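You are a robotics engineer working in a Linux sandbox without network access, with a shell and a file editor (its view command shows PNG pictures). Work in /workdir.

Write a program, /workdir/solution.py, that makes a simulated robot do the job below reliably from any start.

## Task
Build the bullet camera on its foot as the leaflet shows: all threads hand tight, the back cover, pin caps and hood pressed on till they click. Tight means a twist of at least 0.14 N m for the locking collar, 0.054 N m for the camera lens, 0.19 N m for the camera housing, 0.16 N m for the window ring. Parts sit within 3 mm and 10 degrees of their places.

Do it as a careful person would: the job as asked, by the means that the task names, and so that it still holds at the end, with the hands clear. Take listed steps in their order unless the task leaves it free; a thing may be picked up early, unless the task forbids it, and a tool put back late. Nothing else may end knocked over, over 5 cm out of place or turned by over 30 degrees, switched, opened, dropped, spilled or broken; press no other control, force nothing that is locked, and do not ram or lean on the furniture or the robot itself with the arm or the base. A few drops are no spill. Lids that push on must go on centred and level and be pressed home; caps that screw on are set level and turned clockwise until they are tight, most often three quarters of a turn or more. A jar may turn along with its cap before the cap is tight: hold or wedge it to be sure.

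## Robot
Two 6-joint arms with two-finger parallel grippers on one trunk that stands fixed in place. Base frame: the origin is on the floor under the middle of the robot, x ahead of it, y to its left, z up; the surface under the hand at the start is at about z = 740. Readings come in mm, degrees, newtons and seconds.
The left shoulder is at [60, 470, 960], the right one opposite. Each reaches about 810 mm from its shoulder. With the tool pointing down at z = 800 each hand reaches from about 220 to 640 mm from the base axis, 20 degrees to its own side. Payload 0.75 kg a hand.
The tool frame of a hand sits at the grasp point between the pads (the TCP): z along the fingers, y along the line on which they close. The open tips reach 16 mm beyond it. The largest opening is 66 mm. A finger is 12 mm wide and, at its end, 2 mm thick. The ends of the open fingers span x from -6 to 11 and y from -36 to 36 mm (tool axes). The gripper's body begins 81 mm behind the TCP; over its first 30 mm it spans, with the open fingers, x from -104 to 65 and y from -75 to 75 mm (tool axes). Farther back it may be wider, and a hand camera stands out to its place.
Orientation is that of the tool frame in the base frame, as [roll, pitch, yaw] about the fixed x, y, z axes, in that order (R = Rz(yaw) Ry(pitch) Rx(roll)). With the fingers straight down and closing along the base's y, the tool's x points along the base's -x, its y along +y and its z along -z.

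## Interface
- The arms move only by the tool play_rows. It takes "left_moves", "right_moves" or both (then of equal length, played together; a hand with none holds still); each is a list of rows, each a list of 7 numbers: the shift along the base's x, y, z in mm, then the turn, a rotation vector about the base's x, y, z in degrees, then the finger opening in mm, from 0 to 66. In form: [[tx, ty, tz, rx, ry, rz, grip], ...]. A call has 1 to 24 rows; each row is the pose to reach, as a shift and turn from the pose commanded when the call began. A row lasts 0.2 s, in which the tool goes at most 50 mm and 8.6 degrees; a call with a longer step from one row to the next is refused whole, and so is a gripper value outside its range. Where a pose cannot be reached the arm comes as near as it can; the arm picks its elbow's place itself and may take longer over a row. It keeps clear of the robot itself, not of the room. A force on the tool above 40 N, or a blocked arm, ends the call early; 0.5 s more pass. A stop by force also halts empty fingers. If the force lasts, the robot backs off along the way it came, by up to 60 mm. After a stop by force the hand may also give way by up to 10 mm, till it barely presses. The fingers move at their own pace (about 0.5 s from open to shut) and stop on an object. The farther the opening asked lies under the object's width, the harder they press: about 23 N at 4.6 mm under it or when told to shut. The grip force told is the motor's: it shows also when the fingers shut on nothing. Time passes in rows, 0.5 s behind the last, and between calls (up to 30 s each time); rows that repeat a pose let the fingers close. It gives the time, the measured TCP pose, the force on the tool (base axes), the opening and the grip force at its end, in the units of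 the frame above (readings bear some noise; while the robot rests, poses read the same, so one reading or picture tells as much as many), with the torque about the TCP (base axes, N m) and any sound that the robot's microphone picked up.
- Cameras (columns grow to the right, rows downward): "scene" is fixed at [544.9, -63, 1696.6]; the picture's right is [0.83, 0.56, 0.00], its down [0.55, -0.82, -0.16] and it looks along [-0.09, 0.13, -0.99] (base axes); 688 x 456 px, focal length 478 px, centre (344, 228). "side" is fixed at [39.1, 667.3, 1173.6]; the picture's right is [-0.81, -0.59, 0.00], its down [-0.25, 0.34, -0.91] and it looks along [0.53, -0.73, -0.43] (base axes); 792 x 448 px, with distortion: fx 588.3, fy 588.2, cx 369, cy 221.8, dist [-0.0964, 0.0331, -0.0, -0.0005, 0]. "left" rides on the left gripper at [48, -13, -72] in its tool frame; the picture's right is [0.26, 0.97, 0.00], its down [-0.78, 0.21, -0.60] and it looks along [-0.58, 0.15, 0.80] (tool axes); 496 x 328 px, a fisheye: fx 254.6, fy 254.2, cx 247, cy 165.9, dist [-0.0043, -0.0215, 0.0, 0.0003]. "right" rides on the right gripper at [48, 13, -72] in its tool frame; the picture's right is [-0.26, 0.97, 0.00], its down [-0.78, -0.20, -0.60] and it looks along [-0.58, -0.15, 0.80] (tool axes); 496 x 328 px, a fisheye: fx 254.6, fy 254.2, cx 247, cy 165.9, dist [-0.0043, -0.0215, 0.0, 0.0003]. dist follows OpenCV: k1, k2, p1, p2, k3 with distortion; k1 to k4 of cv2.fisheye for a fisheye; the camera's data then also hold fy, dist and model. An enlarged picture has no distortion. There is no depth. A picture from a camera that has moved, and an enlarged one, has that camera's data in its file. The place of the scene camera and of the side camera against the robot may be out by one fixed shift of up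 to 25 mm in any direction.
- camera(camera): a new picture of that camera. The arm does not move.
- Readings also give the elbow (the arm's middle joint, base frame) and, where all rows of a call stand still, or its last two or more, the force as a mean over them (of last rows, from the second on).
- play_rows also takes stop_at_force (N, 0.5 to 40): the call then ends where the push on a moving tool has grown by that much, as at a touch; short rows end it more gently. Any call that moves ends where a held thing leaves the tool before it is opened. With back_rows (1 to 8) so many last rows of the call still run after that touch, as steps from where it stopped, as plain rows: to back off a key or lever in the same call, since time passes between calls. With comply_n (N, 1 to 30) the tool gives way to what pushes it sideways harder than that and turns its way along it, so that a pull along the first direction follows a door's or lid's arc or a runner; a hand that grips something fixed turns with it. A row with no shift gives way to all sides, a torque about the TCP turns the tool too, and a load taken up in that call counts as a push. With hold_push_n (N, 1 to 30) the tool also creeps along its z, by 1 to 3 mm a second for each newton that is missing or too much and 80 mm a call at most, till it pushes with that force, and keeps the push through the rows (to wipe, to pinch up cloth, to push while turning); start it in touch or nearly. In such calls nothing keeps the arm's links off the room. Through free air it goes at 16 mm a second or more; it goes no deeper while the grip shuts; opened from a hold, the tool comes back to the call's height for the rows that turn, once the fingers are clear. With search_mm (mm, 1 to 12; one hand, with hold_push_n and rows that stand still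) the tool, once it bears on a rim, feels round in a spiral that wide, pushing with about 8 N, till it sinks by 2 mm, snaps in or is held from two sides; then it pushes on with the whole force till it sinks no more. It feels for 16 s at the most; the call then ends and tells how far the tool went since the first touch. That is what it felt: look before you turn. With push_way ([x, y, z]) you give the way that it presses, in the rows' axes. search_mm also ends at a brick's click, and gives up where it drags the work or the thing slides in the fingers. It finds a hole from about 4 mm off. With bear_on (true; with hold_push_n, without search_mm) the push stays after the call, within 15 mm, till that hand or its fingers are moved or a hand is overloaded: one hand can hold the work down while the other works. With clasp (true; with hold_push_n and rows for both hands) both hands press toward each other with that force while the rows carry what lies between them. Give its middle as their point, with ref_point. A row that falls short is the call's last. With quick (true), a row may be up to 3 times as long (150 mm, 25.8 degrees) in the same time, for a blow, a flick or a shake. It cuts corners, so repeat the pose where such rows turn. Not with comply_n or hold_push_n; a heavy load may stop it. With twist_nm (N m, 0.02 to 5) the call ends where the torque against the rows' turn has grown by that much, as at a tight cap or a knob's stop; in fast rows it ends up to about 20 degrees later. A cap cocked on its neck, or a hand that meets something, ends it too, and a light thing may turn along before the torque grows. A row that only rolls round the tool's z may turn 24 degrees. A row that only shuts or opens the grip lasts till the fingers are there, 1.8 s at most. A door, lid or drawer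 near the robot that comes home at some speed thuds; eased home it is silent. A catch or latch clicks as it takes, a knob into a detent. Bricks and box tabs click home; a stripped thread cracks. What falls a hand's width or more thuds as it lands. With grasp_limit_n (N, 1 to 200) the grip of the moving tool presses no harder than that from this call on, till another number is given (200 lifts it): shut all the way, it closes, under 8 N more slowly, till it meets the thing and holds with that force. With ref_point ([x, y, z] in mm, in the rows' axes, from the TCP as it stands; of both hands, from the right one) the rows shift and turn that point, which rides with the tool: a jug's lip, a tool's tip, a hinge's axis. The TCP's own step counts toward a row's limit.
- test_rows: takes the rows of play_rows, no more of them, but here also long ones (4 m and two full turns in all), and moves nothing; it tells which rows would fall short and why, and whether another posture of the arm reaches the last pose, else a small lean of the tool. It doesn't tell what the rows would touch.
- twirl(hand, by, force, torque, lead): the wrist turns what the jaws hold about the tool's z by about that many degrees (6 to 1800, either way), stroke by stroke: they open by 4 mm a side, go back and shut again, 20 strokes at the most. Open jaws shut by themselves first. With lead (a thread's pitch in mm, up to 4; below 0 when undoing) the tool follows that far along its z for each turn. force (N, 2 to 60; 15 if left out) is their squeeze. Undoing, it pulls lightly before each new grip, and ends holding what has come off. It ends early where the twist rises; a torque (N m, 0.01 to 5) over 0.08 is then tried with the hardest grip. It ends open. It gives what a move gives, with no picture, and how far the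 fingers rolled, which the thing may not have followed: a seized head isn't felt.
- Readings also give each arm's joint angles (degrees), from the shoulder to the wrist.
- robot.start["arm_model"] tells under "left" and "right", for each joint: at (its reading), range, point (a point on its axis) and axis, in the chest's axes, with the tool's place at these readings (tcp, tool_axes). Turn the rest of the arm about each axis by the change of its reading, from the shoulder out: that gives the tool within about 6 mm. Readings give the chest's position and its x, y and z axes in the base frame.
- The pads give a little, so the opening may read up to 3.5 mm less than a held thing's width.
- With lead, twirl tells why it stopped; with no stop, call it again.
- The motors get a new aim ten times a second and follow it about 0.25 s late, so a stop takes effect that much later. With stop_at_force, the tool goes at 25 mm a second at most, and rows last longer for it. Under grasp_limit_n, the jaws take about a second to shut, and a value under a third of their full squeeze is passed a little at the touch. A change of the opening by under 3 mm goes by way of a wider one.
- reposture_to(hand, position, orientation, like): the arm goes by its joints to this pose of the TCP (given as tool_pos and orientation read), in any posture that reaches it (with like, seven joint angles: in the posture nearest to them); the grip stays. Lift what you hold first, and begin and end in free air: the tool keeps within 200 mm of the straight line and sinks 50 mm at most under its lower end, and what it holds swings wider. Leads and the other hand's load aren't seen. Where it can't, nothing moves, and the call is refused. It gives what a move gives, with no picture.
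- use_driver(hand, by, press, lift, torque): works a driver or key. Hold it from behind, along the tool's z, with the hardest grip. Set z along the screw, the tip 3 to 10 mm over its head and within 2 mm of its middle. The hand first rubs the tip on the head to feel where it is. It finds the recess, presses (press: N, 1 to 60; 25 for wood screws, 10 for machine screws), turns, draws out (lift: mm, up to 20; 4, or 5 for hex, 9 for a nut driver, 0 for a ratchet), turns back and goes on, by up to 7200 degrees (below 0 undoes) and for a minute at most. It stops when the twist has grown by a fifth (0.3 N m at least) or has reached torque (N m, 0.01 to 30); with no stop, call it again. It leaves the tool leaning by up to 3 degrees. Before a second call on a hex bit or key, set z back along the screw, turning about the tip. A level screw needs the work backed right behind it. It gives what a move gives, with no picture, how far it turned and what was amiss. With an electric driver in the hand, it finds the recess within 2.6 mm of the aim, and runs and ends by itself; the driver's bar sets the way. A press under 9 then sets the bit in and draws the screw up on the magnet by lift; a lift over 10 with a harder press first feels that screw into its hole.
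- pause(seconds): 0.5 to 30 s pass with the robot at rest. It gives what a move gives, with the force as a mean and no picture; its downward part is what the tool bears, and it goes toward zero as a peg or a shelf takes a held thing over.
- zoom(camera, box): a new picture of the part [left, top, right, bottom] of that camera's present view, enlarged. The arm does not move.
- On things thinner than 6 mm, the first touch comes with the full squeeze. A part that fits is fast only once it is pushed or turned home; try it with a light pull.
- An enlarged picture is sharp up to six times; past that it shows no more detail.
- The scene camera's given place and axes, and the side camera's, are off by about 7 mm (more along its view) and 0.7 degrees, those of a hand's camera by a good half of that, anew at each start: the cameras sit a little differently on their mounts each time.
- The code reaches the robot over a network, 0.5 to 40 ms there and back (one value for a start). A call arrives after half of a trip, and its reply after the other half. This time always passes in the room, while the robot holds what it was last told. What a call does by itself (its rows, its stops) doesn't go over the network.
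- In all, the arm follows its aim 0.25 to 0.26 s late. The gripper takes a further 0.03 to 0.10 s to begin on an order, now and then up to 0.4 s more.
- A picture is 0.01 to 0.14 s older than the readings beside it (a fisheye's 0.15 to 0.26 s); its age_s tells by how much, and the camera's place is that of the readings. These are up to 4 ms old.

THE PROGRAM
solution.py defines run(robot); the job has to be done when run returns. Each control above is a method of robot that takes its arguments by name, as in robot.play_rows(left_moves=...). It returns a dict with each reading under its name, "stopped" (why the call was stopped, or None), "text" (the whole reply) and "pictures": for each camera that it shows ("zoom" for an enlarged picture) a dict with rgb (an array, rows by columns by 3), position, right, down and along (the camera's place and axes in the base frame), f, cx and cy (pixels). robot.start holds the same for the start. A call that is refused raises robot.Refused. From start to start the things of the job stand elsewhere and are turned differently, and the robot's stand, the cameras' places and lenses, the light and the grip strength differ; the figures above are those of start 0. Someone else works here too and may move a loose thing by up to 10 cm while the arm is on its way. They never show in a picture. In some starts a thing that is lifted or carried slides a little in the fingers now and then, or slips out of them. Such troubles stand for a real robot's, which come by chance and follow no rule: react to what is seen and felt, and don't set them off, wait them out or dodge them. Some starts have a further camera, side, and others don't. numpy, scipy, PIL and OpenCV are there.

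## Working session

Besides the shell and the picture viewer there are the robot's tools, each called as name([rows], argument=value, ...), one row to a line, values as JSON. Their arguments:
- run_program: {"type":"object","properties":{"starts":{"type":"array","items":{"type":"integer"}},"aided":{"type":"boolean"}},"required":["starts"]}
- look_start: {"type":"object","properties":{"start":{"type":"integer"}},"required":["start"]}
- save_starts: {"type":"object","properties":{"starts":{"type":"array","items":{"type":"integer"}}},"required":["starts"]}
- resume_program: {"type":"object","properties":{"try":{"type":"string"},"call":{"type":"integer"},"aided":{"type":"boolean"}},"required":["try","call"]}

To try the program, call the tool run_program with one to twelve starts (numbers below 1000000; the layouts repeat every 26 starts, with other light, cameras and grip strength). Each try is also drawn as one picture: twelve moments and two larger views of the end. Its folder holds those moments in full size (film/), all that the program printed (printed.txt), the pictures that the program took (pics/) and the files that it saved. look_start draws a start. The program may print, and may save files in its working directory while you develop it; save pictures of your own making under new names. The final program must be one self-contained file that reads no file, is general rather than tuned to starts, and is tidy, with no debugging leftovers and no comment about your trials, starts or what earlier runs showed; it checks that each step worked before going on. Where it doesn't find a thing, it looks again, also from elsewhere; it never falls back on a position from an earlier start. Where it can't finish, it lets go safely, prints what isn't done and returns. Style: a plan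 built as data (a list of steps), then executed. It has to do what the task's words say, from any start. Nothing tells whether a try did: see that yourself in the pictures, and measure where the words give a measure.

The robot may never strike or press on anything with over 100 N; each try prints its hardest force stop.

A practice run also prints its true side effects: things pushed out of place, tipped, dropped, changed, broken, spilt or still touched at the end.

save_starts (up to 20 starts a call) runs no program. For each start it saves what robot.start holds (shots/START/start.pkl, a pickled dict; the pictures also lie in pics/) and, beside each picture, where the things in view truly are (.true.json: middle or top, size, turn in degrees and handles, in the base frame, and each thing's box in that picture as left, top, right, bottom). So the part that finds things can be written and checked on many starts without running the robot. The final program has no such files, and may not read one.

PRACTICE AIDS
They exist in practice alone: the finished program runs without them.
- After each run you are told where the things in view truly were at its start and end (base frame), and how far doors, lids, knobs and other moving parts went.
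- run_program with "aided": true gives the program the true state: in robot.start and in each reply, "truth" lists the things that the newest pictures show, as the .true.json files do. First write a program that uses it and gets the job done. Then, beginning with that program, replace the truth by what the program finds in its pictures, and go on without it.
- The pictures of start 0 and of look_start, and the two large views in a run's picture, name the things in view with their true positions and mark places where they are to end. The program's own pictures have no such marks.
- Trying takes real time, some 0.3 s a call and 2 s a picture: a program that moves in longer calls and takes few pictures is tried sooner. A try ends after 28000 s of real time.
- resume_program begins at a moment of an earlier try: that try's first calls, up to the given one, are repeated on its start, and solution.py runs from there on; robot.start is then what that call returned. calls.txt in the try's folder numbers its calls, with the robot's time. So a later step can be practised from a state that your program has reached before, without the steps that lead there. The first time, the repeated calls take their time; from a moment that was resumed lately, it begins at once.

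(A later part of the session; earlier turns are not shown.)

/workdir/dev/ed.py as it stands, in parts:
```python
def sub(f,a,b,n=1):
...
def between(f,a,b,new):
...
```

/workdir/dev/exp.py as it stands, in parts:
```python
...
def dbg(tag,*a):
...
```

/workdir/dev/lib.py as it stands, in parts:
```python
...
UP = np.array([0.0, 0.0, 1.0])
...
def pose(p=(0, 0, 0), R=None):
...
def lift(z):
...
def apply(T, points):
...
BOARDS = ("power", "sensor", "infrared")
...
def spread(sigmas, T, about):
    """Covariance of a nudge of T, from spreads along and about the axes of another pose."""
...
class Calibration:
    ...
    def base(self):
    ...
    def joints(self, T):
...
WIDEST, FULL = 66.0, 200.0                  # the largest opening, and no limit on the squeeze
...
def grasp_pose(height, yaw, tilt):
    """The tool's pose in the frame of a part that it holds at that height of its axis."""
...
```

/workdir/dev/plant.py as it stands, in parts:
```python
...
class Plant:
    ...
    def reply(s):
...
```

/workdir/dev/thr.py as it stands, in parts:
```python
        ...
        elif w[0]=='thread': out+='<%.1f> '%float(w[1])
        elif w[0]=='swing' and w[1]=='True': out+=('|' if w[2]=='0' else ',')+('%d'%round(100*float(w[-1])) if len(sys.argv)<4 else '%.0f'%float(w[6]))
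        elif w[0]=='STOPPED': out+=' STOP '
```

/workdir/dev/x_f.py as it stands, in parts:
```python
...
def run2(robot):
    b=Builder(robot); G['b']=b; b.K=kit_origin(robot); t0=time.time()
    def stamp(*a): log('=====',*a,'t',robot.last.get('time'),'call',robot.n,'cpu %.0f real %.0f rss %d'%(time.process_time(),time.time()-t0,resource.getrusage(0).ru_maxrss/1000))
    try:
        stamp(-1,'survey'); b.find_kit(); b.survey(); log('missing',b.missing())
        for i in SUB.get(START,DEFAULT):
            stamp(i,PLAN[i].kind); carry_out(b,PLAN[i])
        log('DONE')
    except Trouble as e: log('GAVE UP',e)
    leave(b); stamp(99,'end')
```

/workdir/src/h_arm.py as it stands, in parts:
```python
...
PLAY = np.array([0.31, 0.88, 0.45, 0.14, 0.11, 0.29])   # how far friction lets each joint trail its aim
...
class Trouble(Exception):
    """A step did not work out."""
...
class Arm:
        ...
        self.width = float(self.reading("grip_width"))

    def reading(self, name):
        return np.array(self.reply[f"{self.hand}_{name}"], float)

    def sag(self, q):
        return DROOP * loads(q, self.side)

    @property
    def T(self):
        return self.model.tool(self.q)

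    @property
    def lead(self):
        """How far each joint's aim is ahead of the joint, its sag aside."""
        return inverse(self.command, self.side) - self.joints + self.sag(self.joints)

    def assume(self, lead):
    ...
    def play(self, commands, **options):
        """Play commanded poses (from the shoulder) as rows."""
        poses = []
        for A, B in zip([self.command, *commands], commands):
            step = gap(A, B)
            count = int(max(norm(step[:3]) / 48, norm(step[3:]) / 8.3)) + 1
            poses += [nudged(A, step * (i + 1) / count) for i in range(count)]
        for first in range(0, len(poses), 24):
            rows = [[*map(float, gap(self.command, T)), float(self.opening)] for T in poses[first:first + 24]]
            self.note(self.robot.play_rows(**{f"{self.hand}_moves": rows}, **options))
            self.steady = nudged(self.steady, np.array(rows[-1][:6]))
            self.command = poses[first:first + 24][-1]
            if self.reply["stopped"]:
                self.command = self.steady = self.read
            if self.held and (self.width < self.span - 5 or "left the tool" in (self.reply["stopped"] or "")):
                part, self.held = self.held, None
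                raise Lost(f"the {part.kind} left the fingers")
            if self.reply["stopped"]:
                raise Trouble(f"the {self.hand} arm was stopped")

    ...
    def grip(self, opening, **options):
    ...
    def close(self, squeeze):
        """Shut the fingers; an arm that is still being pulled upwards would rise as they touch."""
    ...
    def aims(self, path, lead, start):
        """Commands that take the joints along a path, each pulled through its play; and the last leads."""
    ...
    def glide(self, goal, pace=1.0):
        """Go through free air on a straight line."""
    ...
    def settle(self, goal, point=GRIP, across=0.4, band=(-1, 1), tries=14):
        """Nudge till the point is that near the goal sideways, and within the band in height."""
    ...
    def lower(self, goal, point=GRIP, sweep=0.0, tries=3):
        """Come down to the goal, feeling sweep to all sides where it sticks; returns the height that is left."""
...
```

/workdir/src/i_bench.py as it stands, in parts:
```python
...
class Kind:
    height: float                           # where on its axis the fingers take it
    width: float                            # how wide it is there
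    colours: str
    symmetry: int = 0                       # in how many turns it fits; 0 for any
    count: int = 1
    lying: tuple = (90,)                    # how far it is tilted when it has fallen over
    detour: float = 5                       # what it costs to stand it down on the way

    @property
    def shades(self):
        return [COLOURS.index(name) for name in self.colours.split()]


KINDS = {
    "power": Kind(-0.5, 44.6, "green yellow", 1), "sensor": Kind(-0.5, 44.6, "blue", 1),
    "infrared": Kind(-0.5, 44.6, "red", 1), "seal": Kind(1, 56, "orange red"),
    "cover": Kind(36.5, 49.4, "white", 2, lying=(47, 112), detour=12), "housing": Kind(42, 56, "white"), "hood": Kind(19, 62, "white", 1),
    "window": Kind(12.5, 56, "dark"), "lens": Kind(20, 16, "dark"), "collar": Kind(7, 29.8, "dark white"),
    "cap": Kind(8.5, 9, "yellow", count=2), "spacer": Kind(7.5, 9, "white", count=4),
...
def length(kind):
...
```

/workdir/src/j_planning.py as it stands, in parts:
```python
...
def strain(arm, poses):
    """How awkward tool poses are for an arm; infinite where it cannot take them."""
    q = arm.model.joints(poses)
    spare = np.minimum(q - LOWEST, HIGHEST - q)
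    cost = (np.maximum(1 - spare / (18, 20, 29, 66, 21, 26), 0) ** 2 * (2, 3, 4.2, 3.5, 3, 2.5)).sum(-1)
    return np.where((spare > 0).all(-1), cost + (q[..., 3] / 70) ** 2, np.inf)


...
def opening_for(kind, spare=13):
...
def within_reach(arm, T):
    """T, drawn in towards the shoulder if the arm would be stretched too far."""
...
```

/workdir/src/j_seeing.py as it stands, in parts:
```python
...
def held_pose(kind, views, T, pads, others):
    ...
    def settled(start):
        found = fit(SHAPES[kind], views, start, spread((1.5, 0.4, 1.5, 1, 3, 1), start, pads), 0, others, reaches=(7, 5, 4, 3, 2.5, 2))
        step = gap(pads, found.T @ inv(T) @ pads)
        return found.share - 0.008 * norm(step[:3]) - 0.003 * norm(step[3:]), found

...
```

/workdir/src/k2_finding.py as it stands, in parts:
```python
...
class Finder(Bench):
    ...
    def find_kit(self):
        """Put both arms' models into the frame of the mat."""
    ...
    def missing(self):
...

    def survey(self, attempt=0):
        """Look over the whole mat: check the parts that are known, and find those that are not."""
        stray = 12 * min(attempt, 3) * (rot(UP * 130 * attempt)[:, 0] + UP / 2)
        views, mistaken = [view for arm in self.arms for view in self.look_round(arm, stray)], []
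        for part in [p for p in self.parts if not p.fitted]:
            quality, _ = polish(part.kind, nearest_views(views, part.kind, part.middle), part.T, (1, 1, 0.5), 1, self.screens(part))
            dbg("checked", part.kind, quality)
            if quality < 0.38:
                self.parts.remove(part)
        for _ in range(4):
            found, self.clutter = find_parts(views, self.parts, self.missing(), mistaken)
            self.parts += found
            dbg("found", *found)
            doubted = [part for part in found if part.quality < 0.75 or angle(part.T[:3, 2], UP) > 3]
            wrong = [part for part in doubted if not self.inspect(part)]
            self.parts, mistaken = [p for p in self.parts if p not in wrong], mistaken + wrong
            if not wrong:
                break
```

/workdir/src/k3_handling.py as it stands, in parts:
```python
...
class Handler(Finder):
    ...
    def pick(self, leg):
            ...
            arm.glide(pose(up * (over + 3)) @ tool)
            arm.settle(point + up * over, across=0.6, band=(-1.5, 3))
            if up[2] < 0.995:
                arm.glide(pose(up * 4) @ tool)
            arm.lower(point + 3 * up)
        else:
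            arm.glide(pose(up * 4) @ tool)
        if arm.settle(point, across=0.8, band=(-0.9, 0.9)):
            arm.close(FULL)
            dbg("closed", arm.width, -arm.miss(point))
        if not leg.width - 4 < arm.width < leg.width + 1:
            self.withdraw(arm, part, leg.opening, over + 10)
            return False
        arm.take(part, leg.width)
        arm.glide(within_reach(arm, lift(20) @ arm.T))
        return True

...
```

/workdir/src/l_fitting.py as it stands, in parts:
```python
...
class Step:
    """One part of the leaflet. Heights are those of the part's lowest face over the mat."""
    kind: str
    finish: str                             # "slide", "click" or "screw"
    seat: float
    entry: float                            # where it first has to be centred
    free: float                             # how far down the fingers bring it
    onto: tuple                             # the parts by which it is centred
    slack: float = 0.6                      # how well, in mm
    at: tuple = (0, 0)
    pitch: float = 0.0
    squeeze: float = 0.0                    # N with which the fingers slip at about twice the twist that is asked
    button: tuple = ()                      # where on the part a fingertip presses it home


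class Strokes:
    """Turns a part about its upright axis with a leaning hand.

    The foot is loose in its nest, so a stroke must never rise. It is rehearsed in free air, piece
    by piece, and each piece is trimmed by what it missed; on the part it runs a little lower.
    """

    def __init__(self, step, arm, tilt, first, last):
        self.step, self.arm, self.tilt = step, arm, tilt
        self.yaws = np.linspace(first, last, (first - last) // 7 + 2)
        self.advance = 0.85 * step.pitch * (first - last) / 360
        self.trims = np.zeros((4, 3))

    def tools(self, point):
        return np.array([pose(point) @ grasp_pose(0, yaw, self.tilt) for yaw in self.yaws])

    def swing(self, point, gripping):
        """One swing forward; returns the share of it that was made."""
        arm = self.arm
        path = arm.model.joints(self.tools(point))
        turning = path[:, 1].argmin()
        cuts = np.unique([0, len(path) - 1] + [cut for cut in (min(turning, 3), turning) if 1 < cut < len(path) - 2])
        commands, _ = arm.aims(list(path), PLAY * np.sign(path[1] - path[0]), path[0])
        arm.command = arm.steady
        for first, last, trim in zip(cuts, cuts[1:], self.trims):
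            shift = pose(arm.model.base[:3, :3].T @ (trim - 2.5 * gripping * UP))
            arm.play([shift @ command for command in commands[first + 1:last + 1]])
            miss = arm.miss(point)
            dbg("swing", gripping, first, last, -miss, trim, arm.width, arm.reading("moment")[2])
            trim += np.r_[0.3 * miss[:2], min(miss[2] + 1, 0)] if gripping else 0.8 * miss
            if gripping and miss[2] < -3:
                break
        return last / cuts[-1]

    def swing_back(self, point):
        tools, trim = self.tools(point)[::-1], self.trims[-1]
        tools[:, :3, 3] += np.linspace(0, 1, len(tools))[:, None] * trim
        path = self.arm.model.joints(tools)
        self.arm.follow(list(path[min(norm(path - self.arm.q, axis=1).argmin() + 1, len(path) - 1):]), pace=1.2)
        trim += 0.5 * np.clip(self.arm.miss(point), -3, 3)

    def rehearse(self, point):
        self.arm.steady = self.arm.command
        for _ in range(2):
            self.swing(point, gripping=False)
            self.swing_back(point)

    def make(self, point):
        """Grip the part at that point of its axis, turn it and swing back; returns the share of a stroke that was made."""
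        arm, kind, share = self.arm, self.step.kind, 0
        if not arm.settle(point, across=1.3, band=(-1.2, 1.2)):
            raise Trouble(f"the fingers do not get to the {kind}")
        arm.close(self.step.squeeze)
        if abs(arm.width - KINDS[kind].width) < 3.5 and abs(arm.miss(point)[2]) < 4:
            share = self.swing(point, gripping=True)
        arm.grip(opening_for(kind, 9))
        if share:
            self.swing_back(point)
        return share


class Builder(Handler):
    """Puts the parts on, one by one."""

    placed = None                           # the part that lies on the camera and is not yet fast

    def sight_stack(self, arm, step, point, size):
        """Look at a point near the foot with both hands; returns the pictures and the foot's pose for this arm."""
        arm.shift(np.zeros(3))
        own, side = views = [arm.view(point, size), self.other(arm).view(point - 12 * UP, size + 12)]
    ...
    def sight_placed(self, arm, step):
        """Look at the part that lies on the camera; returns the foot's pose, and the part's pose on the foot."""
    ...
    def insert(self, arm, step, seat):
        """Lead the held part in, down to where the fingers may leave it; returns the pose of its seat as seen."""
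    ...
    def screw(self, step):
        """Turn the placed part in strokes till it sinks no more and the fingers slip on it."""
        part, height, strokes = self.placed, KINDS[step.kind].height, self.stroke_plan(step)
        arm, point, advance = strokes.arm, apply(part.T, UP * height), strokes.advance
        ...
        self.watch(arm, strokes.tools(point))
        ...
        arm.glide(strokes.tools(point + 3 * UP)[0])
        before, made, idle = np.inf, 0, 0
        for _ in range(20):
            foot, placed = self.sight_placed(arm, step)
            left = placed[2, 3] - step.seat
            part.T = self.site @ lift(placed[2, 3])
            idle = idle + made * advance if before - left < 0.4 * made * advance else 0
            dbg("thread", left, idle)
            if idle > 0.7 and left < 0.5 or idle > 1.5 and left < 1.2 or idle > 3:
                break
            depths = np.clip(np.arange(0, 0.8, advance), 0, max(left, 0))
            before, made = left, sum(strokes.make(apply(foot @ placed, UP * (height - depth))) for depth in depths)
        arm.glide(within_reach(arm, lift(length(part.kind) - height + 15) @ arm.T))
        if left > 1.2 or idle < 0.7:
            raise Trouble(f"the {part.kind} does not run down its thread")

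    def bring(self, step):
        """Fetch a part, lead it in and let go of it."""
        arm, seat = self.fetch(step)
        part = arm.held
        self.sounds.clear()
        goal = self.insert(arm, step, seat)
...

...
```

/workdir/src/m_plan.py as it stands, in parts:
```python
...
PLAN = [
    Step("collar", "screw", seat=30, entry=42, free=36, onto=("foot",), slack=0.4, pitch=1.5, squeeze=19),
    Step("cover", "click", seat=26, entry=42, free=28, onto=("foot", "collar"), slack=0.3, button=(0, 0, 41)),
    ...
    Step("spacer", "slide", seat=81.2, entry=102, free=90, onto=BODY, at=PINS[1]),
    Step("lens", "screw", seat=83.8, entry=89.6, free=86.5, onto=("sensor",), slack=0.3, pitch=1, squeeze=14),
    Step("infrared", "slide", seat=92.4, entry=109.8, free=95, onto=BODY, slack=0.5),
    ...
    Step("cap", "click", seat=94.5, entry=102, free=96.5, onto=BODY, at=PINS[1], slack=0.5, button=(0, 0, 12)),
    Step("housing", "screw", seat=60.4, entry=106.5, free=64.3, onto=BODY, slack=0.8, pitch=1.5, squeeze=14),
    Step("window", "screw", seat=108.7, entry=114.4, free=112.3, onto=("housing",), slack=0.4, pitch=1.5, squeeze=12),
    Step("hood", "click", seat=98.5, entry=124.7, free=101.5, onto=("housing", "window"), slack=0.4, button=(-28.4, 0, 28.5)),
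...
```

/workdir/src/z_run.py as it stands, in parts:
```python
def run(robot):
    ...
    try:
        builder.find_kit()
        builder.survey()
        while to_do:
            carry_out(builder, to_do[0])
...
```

```bash
cd /workdir && python - <<'E'
import sys; sys.path.insert(0,'dev')
from ed import *
f='src/l_fitting.py'
sub(f,'''    squeeze: float = 0.0                    # N with which the fingers slip at about twice the twist that is asked
''','''    tight: float = 0.0                      # the twist that is asked, in N m
    squeeze: float = 0.0                    # N with which the fingers slip at about twice that twist
''')
between(f,'class Strokes:','    def swing_back','''class Strokes:
    """Turns a part about its upright axis with a leaning hand.

    The foot is loose in its nest, so a stroke must never rise. It is rehearsed in free air, piece
    by piece, and each piece is trimmed by what it missed; on the part it runs a little lower.
    Fingers that slip round a tight part would roll it aside, so a stroke ends where the part
    resists, and the next few are short.
    """

    def __init__(self, step, arm, tilt, first, last):
        self.step, self.arm, self.tilt = step, arm, tilt
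        self.yaws = np.linspace(first, last, (first - last) // 7 + 2)
        self.advance = 0.85 * step.pitch * (first - last) / 360
        self.trims = np.zeros((4, 3))
        self.drags = np.zeros(3)            # the twist that the joints' friction shows at the end of each piece
        self.stiff = []                     # for each stroke on the part, whether it met more than the twist that is asked

    @property
    def resisted(self):
        return sum(self.stiff[-4:])

    def tools(self, point):
        return np.array([pose(point) @ grasp_pose(0, yaw, self.tilt) for yaw in self.yaws])

    def pieces(self, point):
        """The commands of a stroke, cut where the shoulder turns back, and with a short first piece."""
        path = self.arm.model.joints(self.tools(point))
        commands, _ = self.arm.aims(list(path), PLAY * np.sign(path[1] - path[0]), path[0])
        turning = path[:, 1].argmin()
        self.arm.command = self.arm.steady
        return np.split(np.array(commands[1:]), [3, turning] if 4 < turning < len(path) - 2 else [3])

    def play(self, commands, shift, **options):
        self.arm.play(list(pose(self.arm.model.base[:3, :3].T @ shift) @ commands), **options)

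    def rehearse(self, point):
        arm = self.arm
        arm.steady = arm.command
        for _ in range(2):
            for i, commands in enumerate(self.pieces(point)):
                self.play(commands, self.trims[i])
                dbg("swing", False, i, 0, -arm.miss(point), self.trims[i], arm.width, arm.reading("moment")[2])
                self.trims[i] += 0.8 * arm.miss(point)
                self.drags[i] += arm.reading("moment")[2] / 2
            self.swing_back(point)

    def swing(self, point):
        """Turn the gripped part; returns the share of a stroke that was made."""
        arm, limit, rows = self.arm, 1.2 * self.step.tight, 0
        for i, commands in enumerate(self.pieces(point)[:1 if self.resisted else None]):
            self.play(commands, self.trims[i] - 2.5 * UP, twist_nm=limit)
            miss, twist = arm.miss(point), arm.reading("moment")[2] - self.drags[i]
            dbg("swing", True, i, int(bool(arm.reply["stopped"])), -miss, self.trims[i], arm.width, twist)
            if arm.reply["stopped"]:
                break
            rows += len(commands)
            self.trims[i] += np.r_[0.3 * miss[:2], min(miss[2] + 1, 0)]
            if miss[2] < -3 or twist > 0.13:
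                break
        self.stiff.append(bool(arm.reply["stopped"]) or twist > max(limit, 0.15))
        return rows / (len(self.yaws) - 1)

''')
between(f,'''    def rehearse(self, point):
        self.arm.steady''','    def make(','')
between(f,'''        arm, kind, share = self.arm, self.step.kind, 0''','class Builder','''        arm, kind = self.arm, self.step.kind
        if not arm.settle(point, across=1.3, band=(-1.2, 1.2)):
            raise Trouble(f"the fingers do not get to the {kind}")
        arm.close(self.step.squeeze)
        gripped = abs(arm.width - KINDS[kind].width) < 3.5 and abs(arm.miss(point)[2]) < 4
        share = self.swing(point) if gripped else 0
        arm.grip(opening_for(kind, 9))
        if gripped:
            self.swing_back(point)
        return share


''')
sub(f,'''"""Turn the placed part in strokes till it sinks no more and the fingers slip on it."""''','''"""Turn the placed part in strokes till it is down and has twice resisted, or the fingers only slip on it."""''')
between(f,'        before, made, idle = np.inf, 0, 0','    def bring(','''        before, made, idle = np.inf, 0, 0
        for _ in range(24):
            foot, placed = self.sight_placed(arm, step)
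            left = placed[2, 3] - step.seat
            part.T = self.site @ lift(placed[2, 3])
            idle = idle + made * advance if before - left < 0.4 * made * advance else 0
            tight = strokes.resisted > 1 + (left > 1.3) or idle > 1.5 + 2 * (left > 1.3)
            dbg("thread", left, idle, strokes.resisted)
            if tight:
                break
            before, made = left, 0
            for depth in np.clip(np.arange(0, 0.8, advance), 0, max(left, 0)):
                made += strokes.make(apply(foot @ placed, UP * (height - depth)))
                if strokes.resisted > 1:
                    break
        arm.glide(within_reach(arm, lift(length(part.kind) - height + 15) @ arm.T))
        if left > 2 or not tight:
            raise Trouble(f"the {part.kind} does not run down its thread")

''')
f='src/m_plan.py'
sub(f,'pitch=1.5, squeeze=19','pitch=1.5, tight=0.14, squeeze=19')
sub(f,'pitch=1, squeeze=14','pitch=1, tight=0.054, squeeze=15')
sub(f,'pitch=1.5, squeeze=14','pitch=1.5, tight=0.19, squeeze=16')
sub(f,'pitch=1.5, squeeze=12','pitch=1.5, tight=0.16, squeeze=14')
f='src/h_arm.py'
sub(f,'''            if self.reply["stopped"]:
                raise Trouble''','''            if self.reply["stopped"] and not re.search("torque|twist", self.reply["stopped"]):
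                raise Trouble''')
sub('src/i_bench.py','''    @property
    def shades''','''    squeeze: float = FULL                   # how hard it is held; a thin board that is squeezed too hard tips over

    @property
    def shades''')
sub('src/i_bench.py','''stand it down on the way

''','''stand it down on the way
''')
between('src/i_bench.py','''    "power": Kind(''','''    "window": Kind''','''    "power": Kind(-0.5, 44.6, "green yellow", 1, squeeze=18), "sensor": Kind(-0.5, 44.6, "blue", 1, squeeze=18),
    "infrared": Kind(-0.5, 44.6, "red", 1, squeeze=18), "seal": Kind(1, 56, "orange red"),
    "cover": Kind(36.5, 49.4, "white", 2, lying=(47, 112), detour=12), "housing": Kind(42, 56, "white"), "hood": Kind(19, 62, "white", 1),
''')
sub('src/k3_handling.py','arm.close(FULL)','arm.close(KINDS[part.kind].squeeze)')
sub('src/k3_handling.py','leg.width - 4 < arm.width','leg.width - 3 < arm.width')
sub('src/j_planning.py','''    return np.where((spare > 0).all(-1), cost + (q[..., 3] / 70) ** 2, np.inf)''','''    cost += (q[..., 3] / 70) ** 2 + 1.5 * np.maximum(2.5 - spare[..., 1], 0) ** 2
    return np.where((spare > 0).all(-1), cost, np.inf)''')
sub('src/j_seeing.py','spread((1.5, 0.4, 1.5, 1, 3, 1), start, pads)','spread((1.5, 0.4, 1.5, 2.5 if kind in BOARDS else 1, 3, 1), start, pads)')
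sub('src/k2_finding.py','''    def survey(self, attempt=0):''','''    def take_stock(self):
        """Find the mat and the parts; what is not seen at first is looked for from other places."""
        self.find_kit()
        for attempt in range(3):
            if self.missing():
                self.survey(attempt)

    def survey(self, attempt):''')
sub('src/z_run.py','''        builder.find_kit()
        builder.survey()
''','''        builder.take_stock()
''')
sub('dev/x_f.py','b.find_kit(); b.survey();','b.take_stock();')
sub('dev/thr.py',"""('|' if w[2]=='0' else ',')+""","""('|' if w[2]=='0' else ',')+'!'*(w[3]=='1')+""")
E
python dev/build.py dev/exp.py dev/x_f.py && python dev/chk.py && sed -n '/^class Strokes/,/^class Builder/p' src/l_fitting.py | tail -32; cat dev/plan1.py | head -20
```

```text
UNUSED wrap
UNUSED Builder
UNUSED carry_out
UNUSED take_stock
            dbg("swing", True, i, int(bool(arm.reply["stopped"])), -miss, self.trims[i], arm.width, twist)
            if arm.reply["stopped"]:
                break
            rows += len(commands)
            self.trims[i] += np.r_[0.3 * miss[:2], min(miss[2] + 1, 0)]
            if miss[2] < -3 or twist > 0.13:
                break
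        self.stiff.append(bool(arm.reply["stopped"]) or twist > max(limit, 0.15))
        return rows / (len(self.yaws) - 1)

    def swing_back(self, point):
        tools, trim = self.tools(point)[::-1], self.trims[-1]
        tools[:, :3, 3] += np.linspace(0, 1, len(tools))[:, None] * trim
        path = self.arm.model.joints(tools)
        self.arm.follow(list(path[min(norm(path - self.arm.q, axis=1).argmin() + 1, len(path) - 1):]), pace=1.2)
        trim += 0.5 * np.clip(self.arm.miss(point), -3, 3)

    def make(self, point):
        """Grip the part at that point of its axis, turn it and swing back; returns the share of a stroke that was made."""
        arm, kind = self.arm, self.step.kind
        if not arm.settle(point, across=1.3, band=(-1.2, 1.2)):
            raise Trouble(f"the fingers do not get to the {kind}")
        arm.close(self.step.squeeze)
        gripped = abs(arm.width - KINDS[kind].width) < 3.5 and abs(arm.miss(point)[2]) < 4
        share = self.swing(point) if gripped else 0
        arm.grip(opening_for(kind, 9))
        if gripped:
            self.swing_back(point)
        return share


class Builder(Handler):
import sys,glob,json,time,types; sys.path.insert(0,"/workdir/dev")
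from sv import *
import lib
lib.dbg=lambda *a: None
def truth(s):
    out=[]
    for f in glob.glob(f'/workdir/shots/{s}/**/*.true.json',recursive=True):
        d=json.load(open(f)); d=d if isinstance(d,list) else d.get('things',d)
        for t in d:
            if not any(u['name']==t['name'] and norm(np.subtract(u['centre'],t['centre']))<3 for u in out): out.append(t)
    return out
def bench(s):
    st=pickle.load(open(f'/workdir/shots/{s}/start.pkl','rb')); b=Builder(types.SimpleNamespace(start=st)); tr=truth(s)
    for n,at in (('sensor board',(395,255,763)),('power board',(485,255,763))):
        c=[t for t in tr if t['name']==n]
        if c: K=np.array(c[0]['centre'])-at+[530,20,750.]; break
    for a in b.arms: a.model=Calibration(a.side,pose(-K)@a.shoulder,a.mount0); a.q=a.park
    b.parts+=[Part(k,pose(at)) for k,at in STANDS.items()]
    rng=np.random.default_rng(s)
    for t in tr:
```

```bash
cd /workdir && sed -n 20,60p dev/plan1.py; (timeout 550 python dev/plan1.py 1 3 4 6 7 11 > /tmp/p1.txt 2>&1 & timeout 550 python dev/plan1.py 13 17 18 19 20 24 > /tmp/p2.txt 2>&1; wait); cut -c1-420 /tmp/p1.txt /tmp/p2.txt
```

```text
    for t in tr:
        k=NAME.get(t['name'])
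        if k and k not in STANDS:
            c=np.array(t['centre'])-K; R=rot(UP*(t['yaw']+90))
            if t['tilt']>4:
                if t['tilt']>80 or k=='cover': ax=rot(UP*rng.uniform(0,360))[:,0]
                else:
                    d=[c[0]+210,110-c[0],c[1]+300,300-c[1]]; o=np.array([(-1,0,0),(1,0,0),(0,-1,0),(0,1,0)])[np.argmin(d)]; ax=np.cross(UP,o)
                R=rot(ax*t['tilt'])@R
            b.parts.append(Part(k,pose(rested(k,R,c[None]*(1,1,0))[0],R)))
    return b,K
if __name__=='__main__':
  for s in [int(a) for a in sys.argv[1:]] or range(26):
    b,K=bench(s); out=[]; t0=time.time()
    def desc(leg):
        part=leg.part; G=inv(part.T)@leg.tool; rel=angle(G[:3,2],-UP)*np.sign(-G[2,0])
        return f"{leg.arm.hand[0]}{leg.cost:.0f}(t{angle(part.T[:3,2],UP):.0f}g{rel:.0f}{'E' if leg.width!=KINDS[part.kind].width else ''}{'T' if leg.opening-leg.width<8 and leg.width<50 else ''})"
    for _ in range(10):
        leg=b.next_clearing()
        if leg is None: break
        out.append('<'+leg.part.kind+desc(leg)+'>'); leg.part.T=leg.goal
    for step in PLAN:
        seat=pose((*step.at,step.seat)); parts=b.loose(step.kind)
        if not parts: b.parts.append(Part(step.kind,seat,True)); continue
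        txt=''
        for _ in range(5):
            leg=b.next_leg(step,parts); part=leg.part
            if not np.isfinite(leg.cost):
                try: leg=b.make_way(parts); txt+='way '+leg.part.kind
                except Trouble: txt+='INF'; break
            txt+=desc(leg); leg.part.T=leg.goal
            if leg.last: break
        part.T=seat@turn(z=0); part.fitted=True
        if _ or leg.cost>10 or 'g-' in txt: out.append(step.kind+':'+txt)
        if step.finish=='screw':
            a,t,y=b.stroke_plan(part,step)
            if y[0]-y[-1]<65: out.append(f'[{step.kind} {y[0]-y[-1]:.0f}]')
    print(s,(K-(530,20,750))[:2],'%.0fs'%(time.time()-t0),' '.join(out),flush=True)
Traceback (most recent call last):
  File "/workdir/dev/plan1.py", line 55, in <module>
    a,t,y=b.stroke_plan(part,step)
          ~~~~~~~~~~~~~^^^^^^^^^^^
TypeError: Builder.stroke_plan() takes 2 positional arguments but 3 were given
Traceback (most recent call last):
  File "/workdir/dev/plan1.py", line 55, in <module>
    a,t,y=b.stroke_plan(part,step)
          ~~~~~~~~~~~~~^^^^^^^^^^^
TypeError: Builder.stroke_plan() takes 2 positional arguments but 3 were given
```

```bash
cd /workdir && sed -i 's/a,t,y=b.stroke_plan(part,step)/b.placed=part; y=b.stroke_plan(step).yaws/' dev/plan1.py; (timeout 550 python dev/plan1.py 1 3 4 6 7 11 > /tmp/p1.txt 2>&1 & timeout 550 python dev/plan1.py 13 17 18 19 20 24 > /tmp/p2.txt 2>&1; wait); cut -c1-420 /tmp/p1.txt /tmp/p2.txt
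```

```text
1 [  0. 100.] 27s cap:r28(t88g90E)l7(t90g45) hood:r10(t0g35)l2(t0g15)
3 [0. 0.] 16s <spacerr11(t0g35)> cap:r15(t88g50)
4 [ 0. 50.] 33s <spacerl11(t0g30)> lens:r18(t90g90E)l5(t90g55) [lens 60] cap:l25(t90g75)l10(t90g45)
6 [ 50. -50.] 28s spacer:r25(t90g110)l7(t90g55) [lens 50] cap:l11(t0g40) hood:r10(t0g-15)r4(t0g35)
7 [0. 0.] 17s 
11 [   0. -100.] 14s 
13 [  0. 100.] 31s collar:r6(t0g15)l1(t0g15) spacer:r11(t0g35)l2(t0g15) cap:r12(t0g-10)l6(t0g15) cap:r8(t0g15)l2(t0g15) housing:r6(t0g15)l0(t0g15)
17 [   0. -100.] 23s <lensr9(t0g35)> cap:r18(t0g-25)
18 [   0. -100.] 10s 
19 [   0. -100.] 12s 
20 [   0. -100.] 26s <spacerr10(t0g-35)> hood:r9(t0g20)r3(t0g20)
24 [0. 0.] 19s <hoodr8(t0g15)> spacer:r14(t0g50)
```

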